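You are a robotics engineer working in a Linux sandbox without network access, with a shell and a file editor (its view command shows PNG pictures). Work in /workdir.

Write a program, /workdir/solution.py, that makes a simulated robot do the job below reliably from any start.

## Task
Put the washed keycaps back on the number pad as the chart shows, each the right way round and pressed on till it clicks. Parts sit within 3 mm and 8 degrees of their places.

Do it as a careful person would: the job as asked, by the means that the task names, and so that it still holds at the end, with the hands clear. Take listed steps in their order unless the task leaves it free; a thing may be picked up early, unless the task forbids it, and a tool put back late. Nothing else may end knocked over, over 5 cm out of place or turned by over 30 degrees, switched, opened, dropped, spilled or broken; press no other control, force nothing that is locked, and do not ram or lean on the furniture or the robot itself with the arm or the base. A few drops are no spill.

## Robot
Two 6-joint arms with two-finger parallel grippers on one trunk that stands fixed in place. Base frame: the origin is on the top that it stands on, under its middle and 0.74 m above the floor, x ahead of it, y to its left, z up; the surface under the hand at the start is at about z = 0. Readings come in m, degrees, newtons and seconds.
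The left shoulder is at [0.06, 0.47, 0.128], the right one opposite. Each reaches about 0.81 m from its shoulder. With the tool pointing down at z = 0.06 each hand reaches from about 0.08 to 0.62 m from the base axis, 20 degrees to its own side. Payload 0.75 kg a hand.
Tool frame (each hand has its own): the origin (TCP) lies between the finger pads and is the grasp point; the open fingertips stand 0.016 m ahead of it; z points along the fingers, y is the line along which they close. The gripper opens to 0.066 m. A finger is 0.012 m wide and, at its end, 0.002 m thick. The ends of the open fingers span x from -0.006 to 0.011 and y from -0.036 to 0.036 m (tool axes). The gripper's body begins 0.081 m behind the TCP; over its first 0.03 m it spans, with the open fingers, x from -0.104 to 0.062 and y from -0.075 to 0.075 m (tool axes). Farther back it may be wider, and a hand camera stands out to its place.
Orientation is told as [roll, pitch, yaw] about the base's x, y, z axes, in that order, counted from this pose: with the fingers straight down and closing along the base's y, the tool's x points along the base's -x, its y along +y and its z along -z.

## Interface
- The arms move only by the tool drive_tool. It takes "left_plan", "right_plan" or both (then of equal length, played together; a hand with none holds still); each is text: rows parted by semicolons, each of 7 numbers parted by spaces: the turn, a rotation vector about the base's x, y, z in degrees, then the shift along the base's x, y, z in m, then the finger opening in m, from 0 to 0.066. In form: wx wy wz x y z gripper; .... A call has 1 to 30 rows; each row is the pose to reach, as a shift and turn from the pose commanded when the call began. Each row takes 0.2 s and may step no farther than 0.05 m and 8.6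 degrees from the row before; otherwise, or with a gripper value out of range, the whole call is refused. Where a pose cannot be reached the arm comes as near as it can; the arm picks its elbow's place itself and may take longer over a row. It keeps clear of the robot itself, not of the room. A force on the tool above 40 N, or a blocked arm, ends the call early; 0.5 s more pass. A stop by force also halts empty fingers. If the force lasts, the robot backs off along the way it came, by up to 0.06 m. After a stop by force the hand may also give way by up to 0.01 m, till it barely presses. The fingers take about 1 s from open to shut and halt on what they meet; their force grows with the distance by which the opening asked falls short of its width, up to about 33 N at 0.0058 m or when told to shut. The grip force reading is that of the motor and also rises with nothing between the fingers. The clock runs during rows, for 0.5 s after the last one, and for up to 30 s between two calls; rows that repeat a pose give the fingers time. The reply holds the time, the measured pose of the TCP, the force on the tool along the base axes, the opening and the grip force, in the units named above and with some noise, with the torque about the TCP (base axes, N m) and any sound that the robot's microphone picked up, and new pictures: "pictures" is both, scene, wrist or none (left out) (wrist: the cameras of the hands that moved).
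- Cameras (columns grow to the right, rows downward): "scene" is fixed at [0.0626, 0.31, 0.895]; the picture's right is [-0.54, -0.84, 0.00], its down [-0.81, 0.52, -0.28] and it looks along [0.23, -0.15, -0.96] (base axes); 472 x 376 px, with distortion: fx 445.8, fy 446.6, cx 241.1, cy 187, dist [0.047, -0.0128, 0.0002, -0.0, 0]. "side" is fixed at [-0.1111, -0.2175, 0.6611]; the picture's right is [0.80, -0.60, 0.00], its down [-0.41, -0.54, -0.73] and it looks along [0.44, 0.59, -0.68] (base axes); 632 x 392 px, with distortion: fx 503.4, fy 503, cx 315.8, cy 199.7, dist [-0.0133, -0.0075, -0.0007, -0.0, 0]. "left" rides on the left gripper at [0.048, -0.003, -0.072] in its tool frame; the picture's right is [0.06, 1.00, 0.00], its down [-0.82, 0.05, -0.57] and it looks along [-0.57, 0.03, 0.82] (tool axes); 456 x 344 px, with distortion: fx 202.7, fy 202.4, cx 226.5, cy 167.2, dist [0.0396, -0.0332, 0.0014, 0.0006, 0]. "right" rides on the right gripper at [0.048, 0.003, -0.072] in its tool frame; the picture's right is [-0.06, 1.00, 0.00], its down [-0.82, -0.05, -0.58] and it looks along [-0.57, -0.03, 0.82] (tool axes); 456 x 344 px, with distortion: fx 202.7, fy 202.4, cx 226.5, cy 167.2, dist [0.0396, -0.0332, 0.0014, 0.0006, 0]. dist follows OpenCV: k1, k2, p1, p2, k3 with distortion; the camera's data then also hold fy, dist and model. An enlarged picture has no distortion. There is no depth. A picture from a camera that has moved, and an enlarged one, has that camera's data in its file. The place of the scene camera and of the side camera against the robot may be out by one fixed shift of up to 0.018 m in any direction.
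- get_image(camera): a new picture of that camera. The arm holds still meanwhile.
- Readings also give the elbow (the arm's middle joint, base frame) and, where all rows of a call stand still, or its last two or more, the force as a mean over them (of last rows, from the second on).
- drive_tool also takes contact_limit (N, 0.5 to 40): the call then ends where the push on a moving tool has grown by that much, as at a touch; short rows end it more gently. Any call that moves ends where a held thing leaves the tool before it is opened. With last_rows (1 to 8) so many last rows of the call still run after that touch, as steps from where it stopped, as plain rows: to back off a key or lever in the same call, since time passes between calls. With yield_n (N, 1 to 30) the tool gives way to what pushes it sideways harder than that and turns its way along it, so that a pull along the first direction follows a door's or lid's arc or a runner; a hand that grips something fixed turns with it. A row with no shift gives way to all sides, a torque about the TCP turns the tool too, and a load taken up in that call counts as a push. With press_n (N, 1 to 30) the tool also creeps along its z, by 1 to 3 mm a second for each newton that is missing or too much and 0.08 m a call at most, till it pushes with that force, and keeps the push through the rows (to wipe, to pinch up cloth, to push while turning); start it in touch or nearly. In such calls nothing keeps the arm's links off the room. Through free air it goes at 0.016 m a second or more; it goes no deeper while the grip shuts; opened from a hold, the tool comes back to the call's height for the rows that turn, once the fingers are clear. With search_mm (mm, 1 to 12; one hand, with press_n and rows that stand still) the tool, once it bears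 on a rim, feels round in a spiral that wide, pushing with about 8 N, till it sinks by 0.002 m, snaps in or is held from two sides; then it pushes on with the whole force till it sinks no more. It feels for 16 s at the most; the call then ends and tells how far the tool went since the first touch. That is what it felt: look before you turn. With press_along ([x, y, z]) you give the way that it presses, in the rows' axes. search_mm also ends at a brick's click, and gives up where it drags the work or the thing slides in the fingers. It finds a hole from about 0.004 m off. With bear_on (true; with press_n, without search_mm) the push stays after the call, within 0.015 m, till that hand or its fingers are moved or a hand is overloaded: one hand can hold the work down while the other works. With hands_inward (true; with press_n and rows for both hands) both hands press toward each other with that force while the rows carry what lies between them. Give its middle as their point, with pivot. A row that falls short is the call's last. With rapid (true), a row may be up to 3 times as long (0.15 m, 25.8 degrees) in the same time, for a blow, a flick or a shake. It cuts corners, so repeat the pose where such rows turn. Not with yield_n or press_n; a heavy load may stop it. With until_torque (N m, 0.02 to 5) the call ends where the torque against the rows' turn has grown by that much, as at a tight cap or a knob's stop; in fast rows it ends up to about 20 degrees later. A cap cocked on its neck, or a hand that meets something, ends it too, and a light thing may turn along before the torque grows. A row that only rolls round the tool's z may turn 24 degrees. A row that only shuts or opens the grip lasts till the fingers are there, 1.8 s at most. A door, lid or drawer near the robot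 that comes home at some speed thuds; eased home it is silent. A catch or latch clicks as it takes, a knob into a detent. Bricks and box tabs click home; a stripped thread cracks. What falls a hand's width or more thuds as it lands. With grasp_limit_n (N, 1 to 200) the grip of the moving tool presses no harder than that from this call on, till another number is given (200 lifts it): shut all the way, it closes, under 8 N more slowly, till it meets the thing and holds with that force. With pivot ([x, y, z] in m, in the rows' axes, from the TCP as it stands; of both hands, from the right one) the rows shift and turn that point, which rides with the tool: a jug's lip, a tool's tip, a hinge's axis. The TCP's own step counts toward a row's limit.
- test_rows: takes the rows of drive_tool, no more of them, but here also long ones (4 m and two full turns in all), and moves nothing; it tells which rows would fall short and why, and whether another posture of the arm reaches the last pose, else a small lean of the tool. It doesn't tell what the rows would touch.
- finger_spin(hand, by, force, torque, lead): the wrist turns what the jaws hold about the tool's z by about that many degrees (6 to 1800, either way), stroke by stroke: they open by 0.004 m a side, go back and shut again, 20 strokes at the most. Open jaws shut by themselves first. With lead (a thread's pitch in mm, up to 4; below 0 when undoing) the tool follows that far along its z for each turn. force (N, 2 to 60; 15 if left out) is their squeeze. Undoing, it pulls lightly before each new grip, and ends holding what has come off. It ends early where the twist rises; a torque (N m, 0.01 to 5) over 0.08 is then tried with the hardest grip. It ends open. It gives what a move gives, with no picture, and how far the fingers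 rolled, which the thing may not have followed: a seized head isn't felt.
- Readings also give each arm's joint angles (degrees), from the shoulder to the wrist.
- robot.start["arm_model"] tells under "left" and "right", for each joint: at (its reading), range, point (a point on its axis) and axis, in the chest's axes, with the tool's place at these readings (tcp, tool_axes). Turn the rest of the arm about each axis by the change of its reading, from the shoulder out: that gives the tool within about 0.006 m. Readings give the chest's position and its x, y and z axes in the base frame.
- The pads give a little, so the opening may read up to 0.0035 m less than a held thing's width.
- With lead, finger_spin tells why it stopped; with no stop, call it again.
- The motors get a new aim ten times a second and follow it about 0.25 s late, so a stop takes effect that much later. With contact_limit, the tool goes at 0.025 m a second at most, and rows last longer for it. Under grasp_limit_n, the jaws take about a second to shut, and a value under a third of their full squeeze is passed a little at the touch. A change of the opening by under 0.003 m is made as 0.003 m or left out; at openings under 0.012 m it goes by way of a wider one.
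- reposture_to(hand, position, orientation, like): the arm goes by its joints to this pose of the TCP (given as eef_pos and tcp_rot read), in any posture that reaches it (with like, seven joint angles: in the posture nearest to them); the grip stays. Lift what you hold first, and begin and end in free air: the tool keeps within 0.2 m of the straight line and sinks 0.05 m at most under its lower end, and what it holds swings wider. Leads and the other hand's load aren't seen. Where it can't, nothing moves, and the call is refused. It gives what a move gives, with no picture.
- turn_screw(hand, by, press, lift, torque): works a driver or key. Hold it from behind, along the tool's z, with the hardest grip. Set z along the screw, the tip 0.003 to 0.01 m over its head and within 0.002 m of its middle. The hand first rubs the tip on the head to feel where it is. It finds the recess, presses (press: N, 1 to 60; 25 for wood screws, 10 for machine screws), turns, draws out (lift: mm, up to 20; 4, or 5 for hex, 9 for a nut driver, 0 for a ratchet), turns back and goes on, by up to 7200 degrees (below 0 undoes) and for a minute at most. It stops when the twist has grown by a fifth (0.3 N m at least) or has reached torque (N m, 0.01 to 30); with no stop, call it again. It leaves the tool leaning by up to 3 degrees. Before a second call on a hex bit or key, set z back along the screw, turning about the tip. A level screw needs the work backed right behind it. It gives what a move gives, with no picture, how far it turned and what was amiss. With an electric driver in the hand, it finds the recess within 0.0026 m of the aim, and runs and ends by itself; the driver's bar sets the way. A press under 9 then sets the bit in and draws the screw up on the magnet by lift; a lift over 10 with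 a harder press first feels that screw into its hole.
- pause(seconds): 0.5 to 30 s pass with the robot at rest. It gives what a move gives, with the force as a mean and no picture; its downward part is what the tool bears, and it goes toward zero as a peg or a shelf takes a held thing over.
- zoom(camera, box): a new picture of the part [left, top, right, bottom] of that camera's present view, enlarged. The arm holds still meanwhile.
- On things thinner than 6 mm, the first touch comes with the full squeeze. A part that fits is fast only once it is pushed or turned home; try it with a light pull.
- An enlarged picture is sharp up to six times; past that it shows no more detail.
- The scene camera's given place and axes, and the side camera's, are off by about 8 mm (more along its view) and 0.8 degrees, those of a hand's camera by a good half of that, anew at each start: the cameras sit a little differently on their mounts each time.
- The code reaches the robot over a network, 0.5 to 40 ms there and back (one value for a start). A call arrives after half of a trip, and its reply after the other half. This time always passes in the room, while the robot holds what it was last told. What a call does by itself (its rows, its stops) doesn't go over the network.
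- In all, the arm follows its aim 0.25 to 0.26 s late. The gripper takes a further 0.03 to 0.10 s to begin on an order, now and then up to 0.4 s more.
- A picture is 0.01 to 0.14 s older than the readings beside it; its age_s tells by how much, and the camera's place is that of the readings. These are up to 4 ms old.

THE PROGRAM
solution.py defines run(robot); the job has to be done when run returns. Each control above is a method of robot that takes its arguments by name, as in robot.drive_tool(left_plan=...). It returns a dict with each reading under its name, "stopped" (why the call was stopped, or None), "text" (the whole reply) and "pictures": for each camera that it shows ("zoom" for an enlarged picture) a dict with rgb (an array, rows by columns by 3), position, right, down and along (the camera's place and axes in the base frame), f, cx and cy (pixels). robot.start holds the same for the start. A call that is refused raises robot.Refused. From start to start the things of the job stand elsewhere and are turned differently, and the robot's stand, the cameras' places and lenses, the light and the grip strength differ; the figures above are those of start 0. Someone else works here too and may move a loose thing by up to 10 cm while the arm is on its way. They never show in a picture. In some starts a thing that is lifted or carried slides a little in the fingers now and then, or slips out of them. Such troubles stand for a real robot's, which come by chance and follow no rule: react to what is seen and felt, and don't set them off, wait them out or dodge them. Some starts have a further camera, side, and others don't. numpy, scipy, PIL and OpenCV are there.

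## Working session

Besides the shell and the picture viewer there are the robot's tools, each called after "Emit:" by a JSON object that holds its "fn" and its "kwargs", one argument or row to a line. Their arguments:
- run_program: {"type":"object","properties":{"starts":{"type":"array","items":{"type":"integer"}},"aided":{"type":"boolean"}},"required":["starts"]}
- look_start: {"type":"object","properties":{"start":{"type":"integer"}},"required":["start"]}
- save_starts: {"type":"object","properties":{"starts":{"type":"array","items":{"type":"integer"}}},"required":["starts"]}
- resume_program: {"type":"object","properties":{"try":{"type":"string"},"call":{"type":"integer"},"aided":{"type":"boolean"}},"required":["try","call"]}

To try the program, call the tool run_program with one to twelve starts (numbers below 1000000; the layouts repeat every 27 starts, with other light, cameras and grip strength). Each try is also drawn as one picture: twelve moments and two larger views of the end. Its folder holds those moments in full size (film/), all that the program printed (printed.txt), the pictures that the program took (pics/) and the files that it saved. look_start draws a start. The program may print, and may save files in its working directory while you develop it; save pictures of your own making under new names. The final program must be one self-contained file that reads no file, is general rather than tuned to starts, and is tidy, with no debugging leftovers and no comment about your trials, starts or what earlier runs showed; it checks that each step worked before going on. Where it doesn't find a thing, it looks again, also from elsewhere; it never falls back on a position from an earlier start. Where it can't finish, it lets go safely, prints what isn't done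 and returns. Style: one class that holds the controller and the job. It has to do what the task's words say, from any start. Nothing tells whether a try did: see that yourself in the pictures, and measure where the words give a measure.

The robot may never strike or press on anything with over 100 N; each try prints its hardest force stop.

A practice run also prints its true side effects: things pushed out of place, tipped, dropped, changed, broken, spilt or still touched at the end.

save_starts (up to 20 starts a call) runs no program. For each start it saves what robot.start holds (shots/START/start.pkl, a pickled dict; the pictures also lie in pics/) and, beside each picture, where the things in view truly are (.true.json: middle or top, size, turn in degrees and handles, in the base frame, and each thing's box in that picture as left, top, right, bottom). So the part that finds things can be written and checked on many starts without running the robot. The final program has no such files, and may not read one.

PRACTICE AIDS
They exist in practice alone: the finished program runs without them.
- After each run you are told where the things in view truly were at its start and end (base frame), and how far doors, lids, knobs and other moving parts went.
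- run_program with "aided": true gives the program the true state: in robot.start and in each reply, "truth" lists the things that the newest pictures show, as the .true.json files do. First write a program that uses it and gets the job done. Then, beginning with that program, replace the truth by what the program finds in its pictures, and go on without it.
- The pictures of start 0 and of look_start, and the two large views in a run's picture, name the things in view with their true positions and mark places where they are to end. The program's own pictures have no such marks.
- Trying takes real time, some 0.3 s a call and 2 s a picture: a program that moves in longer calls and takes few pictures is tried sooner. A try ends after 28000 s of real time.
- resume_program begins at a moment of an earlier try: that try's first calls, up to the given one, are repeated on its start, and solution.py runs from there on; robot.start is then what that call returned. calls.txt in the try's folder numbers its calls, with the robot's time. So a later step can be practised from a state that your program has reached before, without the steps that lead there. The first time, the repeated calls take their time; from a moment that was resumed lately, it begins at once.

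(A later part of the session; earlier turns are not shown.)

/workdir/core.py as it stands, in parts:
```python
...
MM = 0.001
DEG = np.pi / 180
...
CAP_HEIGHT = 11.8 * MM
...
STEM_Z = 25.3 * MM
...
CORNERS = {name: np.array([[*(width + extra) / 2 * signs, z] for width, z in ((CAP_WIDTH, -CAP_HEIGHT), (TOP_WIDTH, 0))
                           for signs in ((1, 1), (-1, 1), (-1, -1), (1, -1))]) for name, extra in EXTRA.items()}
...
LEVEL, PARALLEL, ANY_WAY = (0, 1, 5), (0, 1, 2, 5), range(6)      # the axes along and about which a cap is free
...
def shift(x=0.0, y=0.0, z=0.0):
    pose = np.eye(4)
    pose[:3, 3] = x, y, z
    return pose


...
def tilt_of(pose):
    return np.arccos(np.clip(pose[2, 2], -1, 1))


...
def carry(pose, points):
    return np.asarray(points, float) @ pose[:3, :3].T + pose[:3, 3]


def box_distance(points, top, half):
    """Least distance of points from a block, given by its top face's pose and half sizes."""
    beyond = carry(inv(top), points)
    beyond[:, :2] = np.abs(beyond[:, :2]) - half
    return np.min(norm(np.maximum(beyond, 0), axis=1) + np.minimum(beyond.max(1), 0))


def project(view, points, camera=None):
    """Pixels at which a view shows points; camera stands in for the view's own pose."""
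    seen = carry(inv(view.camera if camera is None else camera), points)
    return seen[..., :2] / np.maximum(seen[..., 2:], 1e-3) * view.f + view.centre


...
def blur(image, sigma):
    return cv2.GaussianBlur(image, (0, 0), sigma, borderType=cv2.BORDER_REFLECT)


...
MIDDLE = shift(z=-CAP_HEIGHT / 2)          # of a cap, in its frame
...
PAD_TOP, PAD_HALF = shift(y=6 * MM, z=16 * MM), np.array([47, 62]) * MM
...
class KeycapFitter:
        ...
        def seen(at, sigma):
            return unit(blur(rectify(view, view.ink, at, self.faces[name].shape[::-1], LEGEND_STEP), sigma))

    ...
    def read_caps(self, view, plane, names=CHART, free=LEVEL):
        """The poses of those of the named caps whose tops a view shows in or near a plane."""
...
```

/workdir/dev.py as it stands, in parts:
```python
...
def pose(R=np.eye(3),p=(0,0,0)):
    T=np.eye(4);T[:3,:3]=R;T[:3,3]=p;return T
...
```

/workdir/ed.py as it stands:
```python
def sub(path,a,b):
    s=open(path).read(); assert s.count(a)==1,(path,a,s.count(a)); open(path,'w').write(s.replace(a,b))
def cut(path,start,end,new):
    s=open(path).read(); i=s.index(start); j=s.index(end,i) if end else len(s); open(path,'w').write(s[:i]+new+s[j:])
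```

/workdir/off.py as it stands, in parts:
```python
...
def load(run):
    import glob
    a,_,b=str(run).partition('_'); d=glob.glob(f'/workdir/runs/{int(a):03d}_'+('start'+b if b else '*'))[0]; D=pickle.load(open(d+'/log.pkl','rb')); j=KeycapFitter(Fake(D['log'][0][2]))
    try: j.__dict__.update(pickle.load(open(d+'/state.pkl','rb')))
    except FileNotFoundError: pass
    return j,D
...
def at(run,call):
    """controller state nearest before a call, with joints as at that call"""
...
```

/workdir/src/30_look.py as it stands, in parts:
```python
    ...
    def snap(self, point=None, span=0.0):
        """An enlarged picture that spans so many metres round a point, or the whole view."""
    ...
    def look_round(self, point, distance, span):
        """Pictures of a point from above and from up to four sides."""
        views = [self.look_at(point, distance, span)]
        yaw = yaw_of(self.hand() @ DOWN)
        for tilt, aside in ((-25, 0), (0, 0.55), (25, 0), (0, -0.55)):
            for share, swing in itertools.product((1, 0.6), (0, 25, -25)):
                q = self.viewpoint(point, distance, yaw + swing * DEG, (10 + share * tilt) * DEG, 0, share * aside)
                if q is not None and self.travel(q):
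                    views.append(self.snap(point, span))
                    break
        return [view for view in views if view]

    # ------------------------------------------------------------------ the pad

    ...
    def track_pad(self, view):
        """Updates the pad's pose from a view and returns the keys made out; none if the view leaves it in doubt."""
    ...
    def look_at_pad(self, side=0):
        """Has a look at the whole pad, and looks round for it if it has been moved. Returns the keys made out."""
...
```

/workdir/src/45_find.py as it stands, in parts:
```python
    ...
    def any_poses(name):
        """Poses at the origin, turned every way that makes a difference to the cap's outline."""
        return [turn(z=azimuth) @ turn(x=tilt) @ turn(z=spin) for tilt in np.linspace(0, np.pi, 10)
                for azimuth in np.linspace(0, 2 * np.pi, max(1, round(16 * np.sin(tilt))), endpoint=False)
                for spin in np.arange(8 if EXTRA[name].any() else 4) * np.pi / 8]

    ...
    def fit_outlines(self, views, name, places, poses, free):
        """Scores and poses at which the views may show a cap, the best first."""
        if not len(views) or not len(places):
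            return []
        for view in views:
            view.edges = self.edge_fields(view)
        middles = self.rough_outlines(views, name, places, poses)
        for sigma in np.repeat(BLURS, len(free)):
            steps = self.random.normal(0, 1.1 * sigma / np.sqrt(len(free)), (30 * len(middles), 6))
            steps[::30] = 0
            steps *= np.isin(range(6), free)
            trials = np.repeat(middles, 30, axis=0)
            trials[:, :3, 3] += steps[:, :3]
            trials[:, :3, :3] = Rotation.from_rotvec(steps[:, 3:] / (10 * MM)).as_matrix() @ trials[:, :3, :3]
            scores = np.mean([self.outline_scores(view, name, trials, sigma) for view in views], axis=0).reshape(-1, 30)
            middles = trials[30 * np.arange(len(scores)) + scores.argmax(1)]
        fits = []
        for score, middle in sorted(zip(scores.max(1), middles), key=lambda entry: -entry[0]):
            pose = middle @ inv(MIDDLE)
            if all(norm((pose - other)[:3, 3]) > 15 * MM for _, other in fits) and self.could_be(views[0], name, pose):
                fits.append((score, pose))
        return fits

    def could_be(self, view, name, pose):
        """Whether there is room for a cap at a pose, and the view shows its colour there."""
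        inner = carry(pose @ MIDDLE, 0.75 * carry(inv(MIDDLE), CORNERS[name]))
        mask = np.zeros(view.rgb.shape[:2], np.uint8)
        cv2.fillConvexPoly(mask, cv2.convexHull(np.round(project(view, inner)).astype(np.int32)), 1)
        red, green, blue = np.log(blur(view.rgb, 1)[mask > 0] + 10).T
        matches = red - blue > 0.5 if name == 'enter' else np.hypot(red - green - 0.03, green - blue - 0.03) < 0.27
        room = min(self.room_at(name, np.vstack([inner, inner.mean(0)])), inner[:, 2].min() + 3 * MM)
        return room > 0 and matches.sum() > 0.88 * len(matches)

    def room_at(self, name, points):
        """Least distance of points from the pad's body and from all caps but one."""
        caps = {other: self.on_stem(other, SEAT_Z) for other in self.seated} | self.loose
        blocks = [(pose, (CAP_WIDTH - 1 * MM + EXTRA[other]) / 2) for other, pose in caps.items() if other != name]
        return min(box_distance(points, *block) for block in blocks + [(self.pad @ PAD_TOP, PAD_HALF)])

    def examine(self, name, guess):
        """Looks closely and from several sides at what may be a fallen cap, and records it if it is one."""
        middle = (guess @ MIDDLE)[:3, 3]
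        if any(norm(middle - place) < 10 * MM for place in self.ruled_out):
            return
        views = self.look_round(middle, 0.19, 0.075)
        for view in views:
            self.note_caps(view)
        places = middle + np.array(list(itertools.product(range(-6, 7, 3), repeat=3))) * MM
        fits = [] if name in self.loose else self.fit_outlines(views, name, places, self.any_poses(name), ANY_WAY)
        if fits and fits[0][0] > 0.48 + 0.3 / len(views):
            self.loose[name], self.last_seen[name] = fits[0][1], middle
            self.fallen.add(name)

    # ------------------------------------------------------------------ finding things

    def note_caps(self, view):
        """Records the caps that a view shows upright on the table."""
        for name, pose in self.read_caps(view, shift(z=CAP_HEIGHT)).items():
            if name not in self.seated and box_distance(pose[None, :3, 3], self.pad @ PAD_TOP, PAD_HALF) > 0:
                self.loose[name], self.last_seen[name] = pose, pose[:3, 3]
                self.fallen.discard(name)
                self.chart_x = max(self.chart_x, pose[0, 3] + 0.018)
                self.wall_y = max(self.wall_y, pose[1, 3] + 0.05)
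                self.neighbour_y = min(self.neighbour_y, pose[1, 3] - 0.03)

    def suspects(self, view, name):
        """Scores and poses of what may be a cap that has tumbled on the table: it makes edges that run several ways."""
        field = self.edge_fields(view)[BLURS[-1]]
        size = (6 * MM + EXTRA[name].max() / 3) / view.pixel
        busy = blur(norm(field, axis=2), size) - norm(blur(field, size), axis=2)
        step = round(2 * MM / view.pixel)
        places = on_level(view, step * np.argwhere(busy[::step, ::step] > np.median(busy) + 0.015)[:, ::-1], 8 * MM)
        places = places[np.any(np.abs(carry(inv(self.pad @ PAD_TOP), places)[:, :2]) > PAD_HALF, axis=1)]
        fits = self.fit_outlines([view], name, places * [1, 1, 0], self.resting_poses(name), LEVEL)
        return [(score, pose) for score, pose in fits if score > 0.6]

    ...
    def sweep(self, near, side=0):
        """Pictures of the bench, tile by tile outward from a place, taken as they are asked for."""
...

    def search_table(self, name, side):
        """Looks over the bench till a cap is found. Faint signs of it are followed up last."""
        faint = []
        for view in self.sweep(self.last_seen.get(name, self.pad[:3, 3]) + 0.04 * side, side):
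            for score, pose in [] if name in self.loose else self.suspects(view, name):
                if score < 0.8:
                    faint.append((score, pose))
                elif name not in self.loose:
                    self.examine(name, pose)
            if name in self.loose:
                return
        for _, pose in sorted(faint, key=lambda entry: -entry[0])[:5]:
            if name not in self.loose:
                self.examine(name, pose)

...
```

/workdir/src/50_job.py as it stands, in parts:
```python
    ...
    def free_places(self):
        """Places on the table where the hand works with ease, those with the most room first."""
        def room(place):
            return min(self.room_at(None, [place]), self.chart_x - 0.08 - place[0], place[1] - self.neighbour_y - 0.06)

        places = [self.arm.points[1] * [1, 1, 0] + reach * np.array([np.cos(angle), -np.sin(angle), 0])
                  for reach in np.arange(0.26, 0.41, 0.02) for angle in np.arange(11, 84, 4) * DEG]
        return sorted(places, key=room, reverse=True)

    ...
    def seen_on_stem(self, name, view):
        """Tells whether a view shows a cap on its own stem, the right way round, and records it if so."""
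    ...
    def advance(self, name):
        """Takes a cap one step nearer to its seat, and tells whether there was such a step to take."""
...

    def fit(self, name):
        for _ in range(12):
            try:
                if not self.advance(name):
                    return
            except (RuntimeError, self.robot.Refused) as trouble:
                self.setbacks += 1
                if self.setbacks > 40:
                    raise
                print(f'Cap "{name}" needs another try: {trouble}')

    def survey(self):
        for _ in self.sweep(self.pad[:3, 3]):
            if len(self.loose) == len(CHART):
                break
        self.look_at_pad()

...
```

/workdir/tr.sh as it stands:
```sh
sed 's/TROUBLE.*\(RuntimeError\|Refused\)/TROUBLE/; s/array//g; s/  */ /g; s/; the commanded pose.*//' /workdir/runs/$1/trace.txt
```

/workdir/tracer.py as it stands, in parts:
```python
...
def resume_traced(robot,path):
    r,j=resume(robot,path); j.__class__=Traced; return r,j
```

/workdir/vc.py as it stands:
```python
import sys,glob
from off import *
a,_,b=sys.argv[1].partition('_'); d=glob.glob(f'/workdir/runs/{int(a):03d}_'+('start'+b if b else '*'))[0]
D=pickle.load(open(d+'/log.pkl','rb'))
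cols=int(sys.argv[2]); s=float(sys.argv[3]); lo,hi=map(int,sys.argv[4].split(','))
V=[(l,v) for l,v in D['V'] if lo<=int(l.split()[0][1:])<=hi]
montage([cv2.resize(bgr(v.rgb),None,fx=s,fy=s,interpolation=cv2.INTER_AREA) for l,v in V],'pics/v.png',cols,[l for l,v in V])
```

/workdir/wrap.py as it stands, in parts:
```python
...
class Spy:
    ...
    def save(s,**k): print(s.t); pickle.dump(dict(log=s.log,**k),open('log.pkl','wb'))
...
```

```bash
cd /workdir && python3 - <<'E'
import pickle,numpy as np
L=pickle.load(open('/workdir/layouts.pkl','rb'))
rng=np.random.default_rng(0)
for sel in ('num','all'):
    P=np.array([t['centre'][:2] for l in L.values() for n,t in l.items() if n!='number pad' and (sel=='all' or n==sel)])
    a=rng.uniform(0,2*np.pi,(4000,1)); d=rng.uniform(.03,.1,(4000,1))
    Q=(P@[1,1j])[None]+d*np.exp(1j*a)
    r=abs(Q-(.06+.47j))
    print(sel,[(x,round((r<x).mean(),3)) for x in (.09,.1,.11,.12)],'post',[(x,round((abs(Q)<x).mean(),3)) for x in (.05,.06,.07)],'far',[(x,round((r>x).mean(),3)) for x in (.65,.68,.7)])
E
for s in 7 14 23; do echo == $s; sh tr.sh 040_start$s | grep -B3 -A2 "press False" | cut -c1-210; done
```

```text
num [(0.09, np.float64(0.062)), (0.1, np.float64(0.089)), (0.11, np.float64(0.118)), (0.12, np.float64(0.148))] post [(0.05, np.float64(0.0)), (0.06, np.float64(0.0)), (0.07, np.float64(0.0))] far [(0.65, np.float64(0.0)), (0.68, np.float64(0.0)), (0.7, np.float64(0.0))]
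all [(0.09, np.float64(0.007)), (0.1, np.float64(0.011)), (0.11, np.float64(0.015)), (0.12, np.float64(0.02))] post [(0.05, np.float64(0.003)), (0.06, np.float64(0.004)), (0.07, np.float64(0.006))] far [(0.65, np.float64(0.006)), (0.68, np.float64(0.002)), (0.7, np.float64(0.001))]
== 7
#120 122s num picked 0.0:(-0.9 -0.2 -0.6)2N 0.0:(-1.0 -0.2 -0.5)1N | w 0.0149 held [-1.8 0. -3. 0.1 30.3 0. ] 1 d5.5
#125 129s num held [-2.1 -0.4 -1.2 -0. 30.3 0.4] 1 d3.8 pad [250. 249.6 -89.8]
#129 134s num slip True 11.5:(1.2 -0.4 10.8)-1N 6.5:(0.0 -0.3 9.1)-0N 2.8:(-0.7 -0.0 6.3)1N -2.4:(0.6 0.1 -1.6)1N
#134 140s num press False 33.8[ 0 1 21] 33.6[ 0 1 25] 33.5[ 0 2 30] 33.5[ 0 1 28] 34.2[3 0 4]
#145 156s num TOP True 0.0:(-0.5 -0.7 0.4)2N 0.0:(-1.0 -0.4 0.5)2N | 35.6[ 1 -1 16] 34.5[ 1 -1 22] 35.0[-1 0 1]
#158 173s slash picked 0.0:(1.9 -0.8 -0.3)1N 0.0:(-0.4 1.2 0.9)2N 0.0:(-0.2 -0.0 -0.0)1N | w 0.0149 held [ 1.9 0. -3.6 -0. -20.3 0.1] -1 d5.3
--
#290 335s nine picked 0.0:(-1.0 -0.6 -0.5)2N 0.0:(0.5 -0.7 -0.2)2N | w 0.0149 held [-1.9 0. -2.7 0.1 29.9 0.1] 1 d5.2
#295 340s nine held [-1.3 -0. -2.4 0.5 29.9 -1.3] 1 d4.9 pad [247.3 255.6 -85.9]
#299 345s nine slip True 11.5:(-0.6 -0.8 11.8)0N 6.5:(-1.0 -0.3 10.0)0N 2.8:(-0.2 0.0 4.0)1N -2.4:(0.0 -0.1 -1.9)1N
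#304 352s nine press False 31.6[ 0 0 14] 31.4[-2 1 24] 31.2[-1 1 29] 31.1[ 0 3 31] 31.9[2 0 2]
#315 367s nine TOP True 0.0:(-1.2 1.1 -0.6)2N 0.0:(-0.2 -0.2 0.4)5N | 34.7[-1 2 15] 34.8[1 0 4]
#327 384s four picked 0.0:(1.1 0.7 -0.4)2N 0.0:(-0.6 0.4 -0.8)0N | w 0.0149 held [-3.1 -0. -3.3 -0.2 30.3 -0.1] 1 d5.8
--
#456 555s two picked 0.0:(1.3 0.2 -0.9)-0N 0.0:(0.5 0.5 0.7)1N | w 0.0145 held [-2.7 -0. -1.4 -0.1 30. 0. ] -2 d3.9
#461 562s two held [-2.1 -0.1 -1.5 -0.1 30. -0.3] 2 d4.0 pad [243.2 261.5 -85. ]
#467 569s two slip True 11.5:(0.2 -0.2 12.1)1N 6.5:(-0.9 -0.6 6.5)3N 2.8:(-0.4 -1.0 2.2)2N 1.6:(0.1 0.4 0.5)2N -2.4:(-1.4 0.3 -1.1)2N -2.1:(-0.9 0.7 -2.3)2N
#472 575s two press False 33.3[ 3 -4 11] 32.5[ 6 -7 16] 32.2[ 4 -8 23] 31.9[ 6 -7 26] 32.2[-2 1 4]
#486 597s two TOP True 0.0:(-0.1 0.1 -1.0)1N 0.0:(-0.1 -0.2 0.6)0N 0.0:(-0.1 -0.8 0.7)4N | 37.2[ 1 -1 14] 35.7[ 2 -2 21] 36.1[-1 -1 5]
#499 612s three picked 0.0:(-0.8 -0.9 -0.2)1N 0.0:(-0.1 -0.2 0.7)0N 0.0:(0.6 0.3 -0.0)1N | w 0.0149 held [-2.7 -0. -3.3 0.1 20.1 0.2] 0 d5.0
== 14
#380 451s one picked 0.0:(-0.9 0.6 0.3)1N 0.0:(-0.3 0.7 0.5)2N | w 0.0146 held [ 1. 0. -2.8 0.1 -20. 0.1] -1 d4.5
#386 460s one held [ 0.7 -0. -2.8 0.2 -20. 0.8] -1 d4.5 pad [243.7 209.8 -87. ]
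#393 468s one slip True 11.5:(0.2 -0.7 12.7)-0N 6.5:(1.2 -1.0 10.4)2N 2.8:(1.1 -0.1 2.4)1N 1.6:(-0.7 0.9 1.1)1N 0.8:(-1.9 2.1 0.2)0N -2.4:(-1.4 1.8 -1.0)8N -0.5:(0.8 -0.3 -1.7)0N
#398 475s one press False 31.0[ 1 0 11] 30.5[-1 2 20] 29.8[ 0 0 28] 29.8[-2 1 28] 30.9[0 0 2]
#410 492s one TOP True 0.0:(-0.2 -0.5 0.4)2N 0.0:(-0.6 -0.3 0.9)4N 0.0:(-0.5 -0.3 0.5)10N | 36.4[-2 0 15] 36.6[-2 -1 7]
#421 506s two picked 0.0:(-1.3 1.6 -2.9)0N | w 0.0148 held [-1.1 0. -4.3 0.1 0.2 -0.2] 1 d4.4
== 23
#182 217s star picked 0.0:(-1.2 -1.9 3.1)1N 0.0:(0.6 -0.1 -2.3)0N 0.0:(1.7 1.4 0.7)1N 0.0:(-0.1 2.4 -0.6)1N | w 0.0147 held [-0.6 -0. -3.5 -0.1 19.9 0.1] -2 d5.2
#188 229s star held [ 0.2 0. -3.6 -0.1 19.9 0. ] -2 d5.3 pad [325.9 192.3 -1.9]
#192 234s star slip True 11.5:(0.7 -0.5 12.9)2N 6.5:(-0.3 0.6 6.7)2N 2.8:(0.3 0.1 2.8)2N -2.4:(-0.4 0.6 -2.4)4N
#197 240s star press False 30.5[ 2 -2 14] 30.1[ 2 -4 24] 30.0[ 2 -2 28] 29.9[ 1 -2 28] 30.6[ 2 -1 3]
#211 261s star TOP True 0.0:(0.0 0.5 -0.0)1N 0.0:(0.0 0.4 1.0)2N 0.0:(0.1 0.5 -0.2)10N | 35.2[-1 1 16] 34.6[ 0 -1 18] 34.8[ 0 -1 6]
#223 276s minus picked 0.0:(-0.0 2.2 0.7)1N 0.0:(0.1 2.1 -1.4)1N | w 0.0149 held [-1.1 0. -5.7 0.2 0.1 -0.4] 0 d5.7
--
#345 422s four picked 0.0:(1.0 0.3 -0.0)1N 0.0:(1.7 -1.1 0.5)1N | w 0.0145 held [ 0.8 -0. -1.9 -0.1 -30. 0.2] -1 d4.4
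#351 433s four held [ -0.2 0. -1.5 -0.3 -30. -0.7] -1 d4.0 pad [324.8 193.6 -0.8]
#357 440s four slip True 11.5:(-0.0 -1.3 10.8)0N 6.5:(1.2 -2.0 9.6)0N 2.8:(1.8 -1.9 3.1)1N 1.6:(1.6 -0.3 1.9)0N 0.8:(1.6 0.5 1.1)1N -2.4:(0.3 0.6 -2.5)0N
#362 446s four press False 32.6[ 3 -1 12] 31.9[ 4 -5 20] 31.6[ 4 -2 26] 31.4[ 3 -3 31] 31.6[-2 5 6]
#373 462s four TOP True 0.0:(-2.2 0.4 0.1)1N 0.0:(-0.6 1.0 -0.1)4N | 34.1[-1 1 16] 34.2[1 0 4]
#385 476s five picked 0.0:(-1.2 -0.9 0.3)2N 0.0:(-0.5 0.9 -0.9)1N | w 0.015 held [-0.7 0. -5.5 0.4 0. -0.1] 1 d5.5
```

```bash
cd /workdir && for d in runs/03[5-9]_* runs/040_*; do [ -f $d/trace.txt ] && { echo "$d: $(grep -h "no longer\|left the tool\|slipped out" $d/trace.txt | grep TROUBLE | sed 's/TROUBLE.*no longer.*seen/MOVED/; s/TROUBLE.*\(left the tool\|slipped out\).*TRUE/DROP/; s/  */ /g' | head -4 | cut -c1-60| tr '\n' ';')"; }; done; df -h /workdir | tail -1
```

```text
runs/035_start7: 
runs/037_start10: #233 263s seven DROP [158 165 6] 74 180;
runs/037_start12: #432 514s one MOVED TRUE [281 330 6] 156 0;
runs/037_start13: 
runs/037_start20: 
runs/037_start26: #473 581s one MOVED TRUE [309 380 6] 151 0;#627 742s one MOVED TRUE [309 380 6] 151 0;#631 749s one MOVED TRUE [309 380 6] 151 0;#644 765s one MOVED TRUE [309 380 6] 151 0;
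runs/037_start3: 
runs/038_start12: 
runs/039_start0: 
runs/039_start13: 
runs/039_start2: #180 198s star DROP [286 140 29] -94 0;#237 275s eight MOVED TRUE [ 70 184 6] -103 0;
runs/039_start26: #118 128s slash MOVED TRUE [148 242 6] 20 0;#213 241s minus DROP [400 116 30] -89 3;
runs/039_start4: #211 253s seven MOVED TRUE [229 21 6] -171 1;
runs/039_start5: #187 208s star MOVED TRUE [410 107 6] -147 0;#286 326s eight DROP [285 168 25] -176 1;#513 605s one DROP [288 380 6] 51 0;
runs/040_start1: 
runs/040_start14: #85 82s num MOVED TRUE [379 458 6] 161 0;
runs/040_start15: #104 92s num MOVED TRUE [127 414 6] -178 0;
runs/040_start21: #207 241s minus DROP [195 92 6] -174 0;#378 451s six DROP [331 156 6] 75 0;#455 549s one MOVED TRUE [384 343 6] 21 0;#550 659s zero TROUBLE stopped in row 6 (left hand): the hel;
runs/040_start22: 
runs/040_start23: 
runs/040_start27: #499 595s two DROP [165 5 6] -150 180;#1289 1541s two MOVED TRUE [165 5 6] -150 180;
runs/040_start7: 
/dev/vda        252G  8.8G   73G  11% /
```

```bash
cd /workdir && python3 - <<'E'
from ed import *
sub('src/45_find.py','''        room = min(self.room_at(name, np.vstack([inner, inner.mean(0)])), inner[:, 2].min() + 3 * MM)
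        return room > 0 and matches.sum() > 0.88 * len(matches)
''','''x''') if False else None
s=open('src/40_caps.py').read(); print('could_be' in s, 'could_be' in open('src/45_find.py').read())
f='src/45_find.py'
sub(f,'''        return room > 0 and matches.sum() > 0.88 * len(matches)
''','''        ruled_out = any(norm(inner.mean(0) - place) < 10 * MM for place in self.ruled_out)
        return room > 0 and matches.sum() > 0.88 * len(matches) and not ruled_out
''')
sub(f,'''        if any(norm(middle - place) < 10 * MM for place in self.ruled_out):
            return
''','')
sub(f,'''        if fits and fits[0][0] > 0.48 + 0.3 / len(views):
            self.loose[name], self.last_seen[name] = fits[0][1], middle
            self.fallen.add(name)
''','''        certainty = fits[0][0] - 0.3 / len(views) if fits else 0
        if certainty > 0.48:
            self.loose[name], self.last_seen[name] = fits[0][1], middle
            self.fallen.add(name)
        if certainty > 0.62:
            self.widen_bench(middle)
''')
sub(f,'''    def note_caps(self, view):''','''    def widen_bench(self, place):
        """Where a cap lies, the bench is free."""
        self.chart_x = max(self.chart_x, place[0] + 0.018)
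        self.wall_y = max(self.wall_y, place[1] + 0.05)
        self.neighbour_y = min(self.neighbour_y, place[1] - 0.03)

    def note_caps(self, view):''')
sub(f,'''                self.chart_x = max(self.chart_x, pose[0, 3] + 0.018)
                self.wall_y = max(self.wall_y, pose[1, 3] + 0.05)
                self.neighbour_y = min(self.neighbour_y, pose[1, 3] - 0.03)
''','''                self.widen_bench(pose[:3, 3])
''')
f='src/50_job.py'
sub(f,'''    def fit(self, name):
        for _ in range(12):
            try:
                if not self.advance(name):
                    return
            except (RuntimeError, self.robot.Refused) as trouble:
                self.setbacks += 1
                if self.setbacks > 40:
                    raise
                print(f'Cap "{name}" needs another try: {trouble}')
''','''    def fit(self, name):
        """Works on a cap till it is seated. If the same trouble keeps coming up, the cap has to wait."""
        troubles = []
        for _ in range(16):
            try:
                if not self.advance(name):
                    return
            except (RuntimeError, self.robot.Refused) as trouble:
                self.setbacks += 1
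                if self.setbacks > 40:
                    raise
                print(f'Cap "{name}" needs another try: {trouble}')
                troubles.append(str(trouble))
                if troubles.count(str(trouble)) == 5:
                    return
''')
E
sh build.sh; python3 - <<'E'
import pickle,glob
for d in sorted(glob.glob('/workdir/runs/040_*')):
    L=open(d+'/calls.txt').read().split('\n')
    n=[int(l.split()[0][1:]) for l in open(d+'/trace.txt') if 'calibrated' in l]
    print(d[-12:],n,sum('zoom' in l for l in L[:n[0]]))
E
cat > solution.py <<'E'
import sys; sys.path.insert(0,'/workdir')
from tracer import *
def run(robot):
    r,j=resume_traced(robot,'/workdir/runs/040_start27/state499.pkl')
    try: j.fit('two')
    finally: r.save(V=j.V)
E
```

```text
False True
s/040_start1 [54] 17
/040_start14 [54] 17
/040_start15 [54] 17
/040_start21 [58] 18
/040_start22 [61] 19
/040_start23 [58] 18
/040_start27 [45, 90] 14
s/040_start7 [51] 16
```

Emit:
{"fn": "resume_program", "kwargs": {
  "try": "040_start27",
  "call": 499,
  "aided": true
}}

```text
start 27: the program ran to its end; ended at 1226 s after 521 calls; force stops 0; side effects: none; picture: runs/043_start27/film.png
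truly, at the start (base frame, m): number pad middle [0.255, 0.25, 0.011], turned -90.0 degrees; num keycap middle [0.054, 0.346, 0.006], turned -109.0 degrees; slash keycap middle [0.283, 0.365, 0.006], turned -130.0 degrees; star keycap middle [0.295, 0.056, 0.006], turned -88.0 degrees; minus keycap middle [0.27, 0.099, 0.006], turned -78.0 degrees; seven keycap middle [0.085, 0.151, 0.006], turned 110.0 degrees; eight keycap middle [0.339, 0.341, 0.006], turned 26.0 degrees; nine keycap middle [0.164, 0.329, 0.006], turned 144.0 degrees; plus keycap middle [0.432, 0.26, 0.006], turned -125.0 degrees; four keycap middle [0.206, 0.446, 0.006], turned 122.0 degrees; five keycap middle [0.348, 0.122, 0.006], turned -157.0 degrees; six keycap middle [0.308, 0.14, 0.006], turned -107.0 degrees; one keycap middle [0.409, 0.322, 0.006], turned -74.0 degrees; two keycap middle [0.18, 0.04, 0.006], turned 77.0 degrees; three keycap middle [0.189, 0.131, 0.006], turned 36.0 degrees; enter keycap middle [0.291, 0.444, 0.006], turned 100.0 degrees
truly, at the end (base frame, m): number pad middle [0.25, 0.258, 0.011], turned -89.0 degrees; num keycap middle [0.282, 0.287, 0.029], turned -89.0 degrees; slash keycap middle [0.282, 0.268, 0.029], turned -88.0 degrees; star keycap middle [0.283, 0.249, 0.029], turned -88.0 degrees; minus keycap middle [0.283, 0.23, 0.029], turned -89.0 degrees; seven keycap middle [0.263, 0.287, 0.029], turned -88.0 degrees; eight keycap middle [0.263, 0.268, 0.029], turned -89.0 degrees; nine keycap middle [0.264, 0.249, 0.029], turned -89.0 degrees; plus keycap middle [0.255, 0.229, 0.029], turned -89.0 degrees; four keycap middle [0.244, 0.286, 0.029], turned -89.0 degrees; five keycap middle [0.244, 0.267, 0.029], turned -88.0 degrees; six keycap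 middle [0.245, 0.248, 0.029], turned -88.0 degrees; one keycap middle [0.225, 0.286, 0.029], turned -88.0 degrees; two keycap middle [0.17, 0.25, 0.006], turned 165.0 degrees; three keycap middle [0.189, 0.131, 0.006], turned 36.0 degrees; enter keycap middle [0.291, 0.444, 0.006], turned 100.0 degrees
Cap "two" needs another try: it is no longer where it was seen
Cap "two" needs another try: the hand does not get down to it
Cap "two" needs another try: the hand does not get down to it
Cap "two" needs another try: the hand does not get down to it
Cap "two" needs another try: the arm cannot get at it
Cap "two" needs another try: stopped in row 4 (left hand): the held thing left the tool; the commanded pose is now the measured one
Cap "two" needs another try: the fingers did not get a good hold of it
Cap "two" needs another try: it is no longer where it was seen
Cap "two" needs another try: the fingers did not get a good hold of it
Cap "two" needs another try: it is no longer where it was seen
Cap "two" needs another try: the fingers did not get a good hold of it
Cap "two" needs another try: the fingers did not get a good hold of it
Cap "two" needs another try: the fingers did not get a good hold of it
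{'drive_tool': [243, 566.6691527366638], 'test_rows': [101, 58.94836974143982], 'zoom': [177, 154.62745547294617]}
```

```bash
cd /workdir && sh tr.sh 043_start27 | cut -c1-200 | head -50
```

```text
#1 596s two SEARCH from [193. 84. 62.] TRUE [165 5 6] -150 180
#8 602s two OUTLINE suspects 1 0.97 [164 6 6] t180
#23 617s two OUTLINE examine 5 0.84 [164 6 5] t180 0.56 [164 6 11] t12
#23 617s two FOUND True [164. 6. -1.] True TRUE [165 5 6] -150 180
#26 623s two OUTLINE check_place 1 0.86 [164 5 5] t180
#28 625s two OUTLINE check_place 1 0.82 [164 5 5] t180
#35 636s two picked 0.0:(-3.2 0.1 0.0)1N 0.0:(-2.2 0.3 0.1)1N 0.0:(-0.9 1.9 0.1)2N 0.0:(-0.6 1.0 -0.6)1N 0.0:(-0.6 1.5 0.1)2N | w 0.0171 held [ -2.5 -0.1 -10. -0.7 139.8 -0.1] -2 d13.2
#44 654s two PUT [ 96. 213. 0.] tilt 110 0.0:(-0.7 -0.2 -0.2)1N 0.0:(-1.8 0.7 1.1)2N 0.0:(-1.0 1.3 -0.3)1N | TRUE [ 88 212 8] 90 100
#44 654s two SEARCH from [ 96. 213. 0.] TRUE [ 88 212 8] 90 100
#53 667s two OUTLINE suspects 1 0.78 [ 86 212 8] t100 0.61 [ 81 212 8] t100
#131 773s two OUTLINE suspects 1 0.79 [387 -16 6] t180 0.71 [ 319 -129 8] t100
#151 797s two OUTLINE examine 3 0.66 [389 -15 5] t144 0.57 [387 -15 8] t25
#151 797s two FOUND True [392. -15. 0.] True TRUE [ 88 212 8] 90 100
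#154 802s two OUTLINE check_place 1 0.44 [387 -15 5] t144
#154 802s two TROUBLE it is no longer where it was seen TRUE [ 88 212 8] 90 100
#154 802s two SEARCH from [387. -16. 6.] TRUE [ 88 212 8] 90 100
#260 920s two OUTLINE examine 3 0.65 [389 -14 4] t151 0.58 [387 -15 9] t14
#260 920s two FOUND True [392. -14. -1.] True TRUE [ 88 212 8] 90 100
#263 924s two OUTLINE check_place 1 0.72 [389 -15 4] t151
#265 926s two OUTLINE check_place 1 0.78 [389 -16 4] t151
#273 936s two OUTLINE check_place 1 0.78 [389 -17 4] t151
#280 944s two OUTLINE check_place 1 0.79 [390 -17 4] t151
#286 952s two TROUBLE the hand does not get down to it 0.0:(2.8 -0.4 1.2)0N 0.0:(-0.3 0.3 0.1)1N 0.0:(-2.5 2.1 -1.5)2N 0.0:(-1.7 -1.7 4.4)6N 0.0:(-0.6 -2.8 4.4)8N 0.0:(0.1 -3.4 4.3)10N | 0.0:(-3.0 3.1
#290 956s two OUTLINE check_place 1 0.78 [389 -17 4] t151
#292 958s two OUTLINE check_place 1 0.82 [390 -18 4] t151
#300 969s two OUTLINE check_place 1 0.81 [390 -19 4] t151
#309 979s two OUTLINE check_place 1 0.81 [391 -20 4] t151
#317 989s two TROUBLE the hand does not get down to it 0.0:(2.3 -3.7 2.2)0N 0.0:(0.2 -2.0 -0.9)-0N 0.0:(-2.8 3.8 -0.5)-1N 0.0:(-1.8 4.6 3.1)6N 0.0:(1.3 -0.9 4.5)7N 0.0:(2.5 -2.6 4.7)10N | 0.0:(-1.1 3.
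#321 994s two OUTLINE check_place 1 0.78 [392 -21 4] t151
#323 996s two OUTLINE check_place 1 0.80 [392 -22 4] t151
#329 1004s two OUTLINE check_place 1 0.79 [392 -22 4] t151
#336 1012s two OUTLINE check_place 1 0.79 [392 -23 4] t151
#341 1019s two TROUBLE the hand does not get down to it 0.0:(0.5 -1.1 1.0)1N 0.0:(-0.8 1.6 -0.6)1N 0.0:(-0.1 0.2 6.6)6N 0.0:(2.1 -2.4 8.1)13N | 0.0:(-2.2 5.8 3.6)-1N 0.0:(0.2 0.2 6.2)1N 0.0:(3.0 -3.8 
#342 1021s two TROUBLE the arm cannot get at it TRUE [ 88 212 8] 90 100
#342 1021s two SEARCH from [389. -13. 6.] TRUE [ 88 212 8] 90 100
#407 1082s two OUTLINE suspects 1 0.89 [ 87 213 8] t100 0.60 [ 99 226 8] t100
#419 1092s two OUTLINE examine 4 0.67 [ 87 213 6] t99 0.37 [ 84 214 9] t52
#419 1092s two FOUND True [ 93. 213. 5.] True TRUE [ 88 212 8] 90 100
#422 1098s two OUTLINE check_place 1 0.74 [ 87 213 6] t99
#424 1100s two OUTLINE check_place 1 0.76 [ 86 213 6] t99
#429 1108s two picked 0.0:(1.9 1.0 -0.0)1N 0.0:(1.6 0.6 0.8)1N 0.0:(2.1 0.4 -0.2)1N | w 0.0171 held [-0.6 0. -7.7 0.1 59.2 0.2] 1 d12.0
 #431 1111.1 stopped in row 4 (left hand): the held thing left the tool; the commanded p {}
#431 1111s two TROUBLE stopped in row 4 (left hand): the held thing left the tool; the comman TRUE [170 250 6] 165 0
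#432 1112s two SEARCH from [151. 213. 62.] TRUE [170 250 6] 165 0
#447 1126s two OUTLINE search_pad 4 0.67 [262 248 40] t5 0.66 [244 266 42] t3
#459 1144s two OUTLINE examine 4 0.61 [263 248 40] t5
#459 1144s two FOUND True [264. 249. 46.] True TRUE [170 250 6] 165 0
#462 1148s two OUTLINE check_place 1 0.79 [263 253 40] t5
#464 1150s two OUTLINE check_place 1 0.72 [262 252 40] t5
#469 1156s two TROUBLE the fingers did not get a good hold of it 0.0:(1.5 0.6 0.9)2N 0.0:(-0.1 0.9 -0.2)1N 0.0:(0.5 0.2 0.0)1N | TRUE [170 250 6] 165 0
```

```bash
cd /workdir && cat > sc.py <<'E'
import re,glob,numpy as np,collections
R=collections.defaultdict(list)
for f in sorted(glob.glob('/workdir/runs/0[3-9]*/trace.txt')+glob.glob('/workdir/runs/02[5-9]*/trace.txt')):
    true=None; frm=None; seen=set()
    for l in open(f):
        m=re.search(r'SEARCH from \[(.*?)\](?: TRUE \[(.*?)\] (\S+) (\S+))?',l)
        if m: frm=np.array(m[1].split(),float); true=m[2] and np.array(m[2].split(),float)
        m=re.search(r'OUTLINE (\w+) (\d) (\S+) \[(.*?)\] t(\d+)',l)
        if m and true is not None and m[1]!='check_place':
            p=np.array(m[4].split(),float); ok=np.linalg.norm((p-true)[:2])<12
            key=(m[1],ok,tuple((p[:2]//15).astype(int)),m[2])
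            if key in seen: continue
            seen.add(key)
            R[m[1],bool(ok)].append((float(m[3])-(0.3/int(m[2]) if m[1]=='examine' else 0),'%s/t%s/z%d/d%d'%(m[2],m[5],p[2],np.linalg.norm((p-frm)[:2]))))
for k,v in sorted(R.items()):
    v.sort(reverse=not k[1]); print(k,len(v),' '.join('%.2f:%s'%x for x in v[:24]))
E
python3 sc.py; python3 vc.py 43 4 0.7 408,420
```

```text
('examine', False) 48 0.56:3/t165/z-2/d459 0.56:3/t144/z5/d371 0.54:4/t5/z40/d117 0.53:5/t167/z24/d38 0.51:2/t101/z15/d259 0.50:3/t158/z22/d175 0.49:4/t172/z25/d18 0.49:2/t143/z11/d31 0.49:4/t149/z6/d225 0.48:2/t92/z10/d187 0.47:5/t146/z-9/d5 0.46:5/t176/z23/d42 0.46:5/t169/z23/d40 0.45:3/t144/z7/d216 0.45:5/t166/z24/d35 0.45:5/t166/z20/d191 0.45:5/t164/z25/d16 0.45:5/t160/z25/d38 0.41:5/t156/z23/d173 0.40:4/t158/z7/d24 0.40:2/t89/z17/d99 0.39:2/t106/z7/d146 0.38:1/t45/z15/d203 0.38:3/t87/z19/d95
('examine', True) 12 0.60:4/t99/z6/d377 0.61:5/t163/z6/d194 0.61:4/t2/z40/d1 0.64:4/t132/z26/d13 0.65:4/t101/z7/d9 0.65:4/t163/z5/d224 0.67:5/t178/z5/d65 0.68:5/t1/z22/d53 0.74:3/t178/z5/d15 0.78:5/t180/z5/d83 0.79:5/t179/z5/d83 0.81:4/t177/z5/d15
('search_pad', False) 3 0.67:4/t5/z40/d116 0.58:4/t5/z42/d245 0.52:4/t5/z42/d262
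('search_pad', True) 3 0.79:4/t2/z40/d2 0.82:4/t132/z26/d13 0.85:5/t2/z22/d53
('suspects', False) 10 0.95:1/t180/z6/d41 0.93:1/t180/z6/d47 0.87:1/t180/z6/d39 0.86:1/t180/z6/d162 0.80:1/t180/z6/d171 0.79:1/t180/z6/d370 0.77:1/t180/z6/d222 0.76:1/t180/z6/d4 0.76:1/t180/z6/d215 0.75:1/t100/z8/d168
('suspects', True) 6 0.78:1/t100/z8/d10 0.78:1/t100/z8/d9 0.86:1/t180/z6/d263 0.86:1/t180/z6/d64 0.97:1/t180/z6/d83 0.97:1/t180/z6/d83
```

View /workdir/pics/v.png

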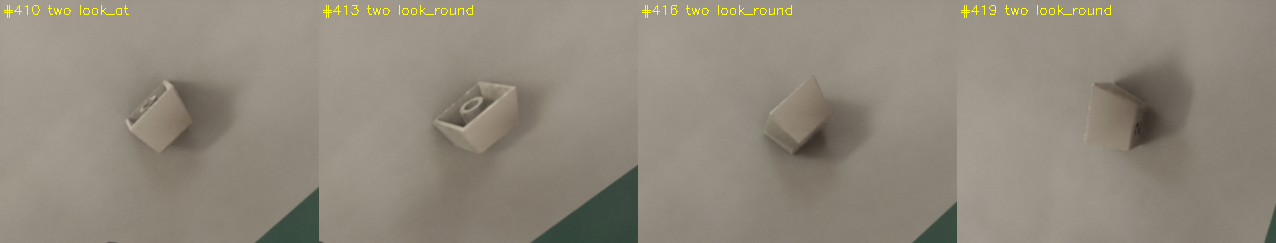

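```bash
cd /workdir && python3 - <<'E'
from ed import *
f='src/45_find.py'
cut(f,'''        fits = []
        for score, middle in sorted(zip(scores.max(1), middles)''','''    def room_at(''','''        fits, keys = [], self.track_pad(views[0]).values()
        for score, middle in sorted(zip(scores.max(1), middles), key=lambda entry: -entry[0]):
            pose = middle @ inv(MIDDLE)
            if all(norm((pose - other)[:3, 3]) > 15 * MM for _, other in fits) and self.could_be(views[0], name, pose, keys):
                fits.append((score, pose))
        return fits

    def could_be(self, view, name, pose, keys):
        """Whether there is room for a cap at a pose, and the view shows its colour there and none of the pad's keys."""
        inner = carry(pose @ MIDDLE, 0.75 * carry(inv(MIDDLE), CORNERS[name]))
        hull = cv2.convexHull(project(view, carry(pose, CORNERS[name])).astype(np.float32))
        if (min(self.room_at(name, np.vstack([inner, inner.mean(0)])), inner[:, 2].min() + 3 * MM) <= 0
                or any(cv2.pointPolygonTest(hull, project(view, key), True) * view.pixel > -1 * MM for key in keys)
                or any(norm(inner.mean(0) - place) < 10 * MM for place in self.ruled_out)):
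            return False
        mask = np.zeros(view.rgb.shape[:2], np.uint8)
        cv2.fillConvexPoly(mask, cv2.convexHull(np.round(project(view, inner)).astype(np.int32)), 1)
        red, green, blue = np.log(blur(view.rgb, 1)[mask > 0] + 10).T
        matches = red - blue > 0.5 if name == 'enter' else np.hypot(red - green - 0.03, green - blue - 0.03) < 0.27
        return matches.sum() > 0.88 * len(matches)

''')
cut(f,'''    def examine(self, name, guess):''','''    # ------------------------------------------------------------------ finding things''','''    def strayed(self, name, pose):
        """How far a pose lies from where a cap was last."""
        return norm(pose[:2, 3] - self.last_seen.get(name, self.pad[:3, 3])[:2])

    def examine(self, name, guess, lenient):
        """Looks closely and from several sides at what may be a fallen cap, and records it if it is one.

        Leniency lets a faint outline pass, but only on the free bench and near to where the cap was last.
        """
        middle = (guess @ MIDDLE)[:3, 3]
        views = self.look_round(middle, 0.19, 0.075)
        places = middle + np.array(list(itertools.product(range(-6, 7, 3), repeat=3))) * MM
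        fits = [] if name in self.loose else self.fit_outlines(views, name, places, self.any_poses(name), ANY_WAY)
        likely = self.strayed(name, guess) < 0.15 and middle[1] > self.neighbour_y + 0.03
        if fits and fits[0][0] - 0.3 / len(views) > (0.48 if lenient and likely else 0.57 if likely else 0.61):
            self.note_place(name, fits[0][1])
            self.fallen.add(name)

''')
cut(f,'''    def widen_bench(''','''    def suspects(''','''    def note_place(self, name, pose):
        """Records where a cap lies, and that the bench is free there."""
        self.loose[name], self.last_seen[name] = pose, pose[:3, 3]
        self.chart_x = max(self.chart_x, pose[0, 3] + 0.018)
        self.wall_y = max(self.wall_y, pose[1, 3] + 0.05)
        self.neighbour_y = min(self.neighbour_y, pose[1, 3] - 0.03)

    def note_caps(self, view):
        """Records the caps that a view shows upright on the table."""
        for name, pose in self.read_caps(view, shift(z=CAP_HEIGHT)).items():
            if name not in self.seated and box_distance(pose[None, :3, 3], self.pad @ PAD_TOP, PAD_HALF) > 0:
                self.note_place(name, pose)
                self.fallen.discard(name)

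''')
cut(f,'''    def search_table(''',None,'''    def search_table(self, name, again):
        """Looks over the bench till a cap is found. Faint and far signs of it are followed up last."""
        faint = []
        for view in self.sweep(self.last_seen.get(name, self.pad[:3, 3]) + 0.04 * again, again):
            for score, pose in [] if name in self.loose else self.suspects(view, name):
                promise = score - min(0.7 * self.strayed(name, pose), 0.15)
                if promise < 0.7:
                    faint.append((promise, pose))
                elif name not in self.loose:
                    self.examine(name, pose, again)
            if name in self.loose:
                return
        for _, pose in sorted(faint, key=lambda entry: -entry[0])[:5]:
            if name not in self.loose:
                self.examine(name, pose, again)

    def search_pad(self, name, again):
        """Looks for a cap that has come to lie on the pad or leans on it."""
        self.look_at_pad()
        views = self.look_round(carry(self.pad, [0, 6 * MM, STEM_Z]), 0.23, 0.16)
        if name in self.loose or any(self.seen_on_stem(name, view) for view in views):
            return
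        grid = np.array(list(itertools.product(range(-56, 57, 4), range(-64, 77, 4), range(9, 44, 4)))) * MM
        places = np.array([place for place in carry(self.pad, grid) if 3 * MM < self.room_at(name, [place]) < 20 * MM])
        for score, pose in self.fit_outlines(views, name, places, self.any_poses(name), ANY_WAY)[:2]:
            if score > 0.62 and name not in self.loose:
                self.examine(name, pose, again)

    def find(self, name):
        """Tells whether a cap is known to lie loose, after a search if need be."""
        last = self.last_seen.get(name, np.zeros(3))
        over_pad = last[2] > 0.02 and norm(last[:2] - self.pad[:2, 3]) < 0.13
        searches = [self.search_pad, self.search_table][::1 if over_pad else -1]
        for again, search in itertools.product((False, True), searches):
            if name not in {*self.loose, *self.seated}:
                search(name, again)
        return name in self.loose
''')
sub('src/30_look.py','''                    views.append(self.snap(point, span))
                    break
        return [view for view in views if view]
''','''                    views.append(self.snap(point, span))
                    self.note_caps(views[-1])
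                    break
        return [view for view in views if view]
''')
sub('src/30_look.py','''"""Pictures of a point from above and from up to four sides."""''','''"""Pictures of a point from above and from up to four sides. Upright caps in them are noted on the way."""''')
sub('src/50_job.py','''        """Places on the table where the hand works with ease, those with the most room first."""
        def room(place):
            return min(self.room_at(None, [place]), self.chart_x - 0.08 - place[0], place[1] - self.neighbour_y - 0.06)
''','''        """Places on the mat where the hand works with ease, those with the most room first."""
        def room(place):
            x, y, _ = place
            return min(self.room_at(None, [place]), self.chart_x - 0.08 - x, (x - 0.1) / 2, y - self.neighbour_y - 0.06)
''')
E
sh build.sh; grep -l "OUTLINE search_pad [45] 0.\(79\|82\|85\)" runs/*/trace.txt | while read f; do echo $f $(grep -h "OUTLINE search_pad" $f | head -1 | cut -c1-90) $(ls $(dirname $f)/state*.pkl 2>/dev/null | wc -l); done
cat > e2.py <<'E'
from off import *
def test(run,call,name,n):
    j,D=at(run,call); j.loose.pop(name,None); j.__dict__.setdefault('ruled_out',[]); j.ruled_out=[]
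    calls=[int(l.split()[0][1:]) for l,v in D['V']]; calls=[c for c in calls if c<=call][-n:]
    views=[view(D,c) for c in calls]; j.track_pad(views[0]); t=time.time()
    grid = np.array(list(itertools.product(range(-56, 57, 4), range(-64, 77, 4), range(9, 44, 4)))) * MM
    places = np.array([place for place in carry(j.pad, grid) if 3 * MM < j.room_at(name, [place]) < 20 * MM])
    f=j.fit_outlines(views, name, places, j.any_poses(name), ANY_WAY)
    print(run,len(j.track_pad(views[0])),*['%.2f %s t%.0f'%(c,((p@MIDDLE)[:3,3]/MM).round().astype(int),tilt_of(p)/DEG) for c,p in f[:2]],'%.0fs'%(time.time()-t))
for a in sys.argv[1:]:
    r,c,name,n=a.split(','); test(r,int(c),name,int(n))
E
python3 e2.py 43,447,two,4
```

```text
runs/035_start7/trace.txt #78 180s five OUTLINE search_pad 4 0.82 [237 248 26] t132 8
runs/039_start5/trace.txt #305 340s eight OUTLINE search_pad 5 0.85 [292 161 22] t2 21
43 17 10s
```

```bash
cd /workdir && grep -h "OUTLINE search_pad" runs/035_start7/trace.txt | cut -c1-90; python3 e2.py 35,78,five,4 39_5,305,eight,5 2>&1 | tail -4; cat drop.py | cut -c1-220
```

```text
#78 180s five OUTLINE search_pad 4 0.82 [237 248  26] t132
#172 302s plus OUTLINE search_pad 4 0.79 [247 257  40] t2
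#257 414s six OUTLINE search_pad 4 0.79 [248 258  41] t1 0.49 [269 261  41] t102
35 15 0.51 [239 250  30] t158 9s
39_5 17 0.85 [292 161  22] t2 10s
import sys; sys.path.insert(0,'/workdir')
from tracer import *
def views_round(j,point,span,dist=.24):
    V=[j.look_at(point,dist,span)]
    if V[0] is None: return []
    yaw=yaw_of(j.hand()@DOWN)
    for tilt,aside in((-15,0),(10,.55),(35,0),(10,-.55)):
        for share,swing in itertools.product((1,.6),(0,25,-25)):
            q=j.viewpoint(point,dist,yaw+swing*DEG,(10+share*(tilt-10))*DEG,0,share*aside)
            if q is not None and j.travel(q): V.append(j.snap(point,span)); break
    return [SimpleNamespace(**{**vars(v),'rgb':v.rgb.astype(np.uint8),'ink':None}) for v in V]
def run(robot):
    r=Spy(robot); j=Traced(r); sets=[]; rng=np.random.default_rng(int(abs(robot.start['left_eef_pos'][0])*1e4))
    def record(point,span):
        V=views_round(j,point,span)
        sets.append(dict(views=V,point=point,truth=truth(j),pad=j.pad.copy(),seated=set(j.seated),loose=dict(j.loose),call=len(r.log)-1)); j.keep()
    try:
        j.park_right_arm(); j.calibrate(); j.survey(CHART,j.pad[:3,3]); j.say(len(j.loose),'found')
        off=np.mean([np.array(truth(j)[n]['centre'])-j.loose[n][:3,3] for n in j.loose if n in truth(j)],0)
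        names=[n for n in CHART if n not in('zero','dot')]
        for n in ['num','slash','star','minus','seven','eight']: j.fit(n)
        rest=[n for n in names if n not in j.seated]; rng.shuffle(rest)
        table=j.free_places()[0]
        for i,n in enumerate(rest):
            try:
                j.pick_up(n)
                if i%3==0: p=table+np.r_[rng.uniform(-.03,.03,2),0]; z=TRAVEL_Z
                else: p=carry(j.pad,np.r_[rng.uniform(-.035,.035),rng.uniform(-.045,.045),0]); z=rng.choice([.055,.065,.078])
                goal=shift(*(p-j.hand()[:3,3])[:2],.04-j.hand()[2,3])@j.hand()
                if not j.hover(goal,z): j.hover(j.on_stem(n)@inv(j.held),z)
                j.opening=.026; j.held=None
                j.move_to(shift(*rng.uniform(-.02,.02,2),.005)@j.hand())
                j.rise(.1); t=truth(j).get(n); j.say('dropped',i%3==0,z,(p+off).round(3)*1000,t and (t['centre'],t['tilt']))
                if i%3==2: record(carry(j.pad,[0,0,.025]),.15)
            except (RuntimeError,r.Refused) as e: print(n,e); j.free_hand(n)
        record(table,.15)
    finally: r.save(V=j.V); pickle.dump(sets,open('sets.pkl','wb'))
```

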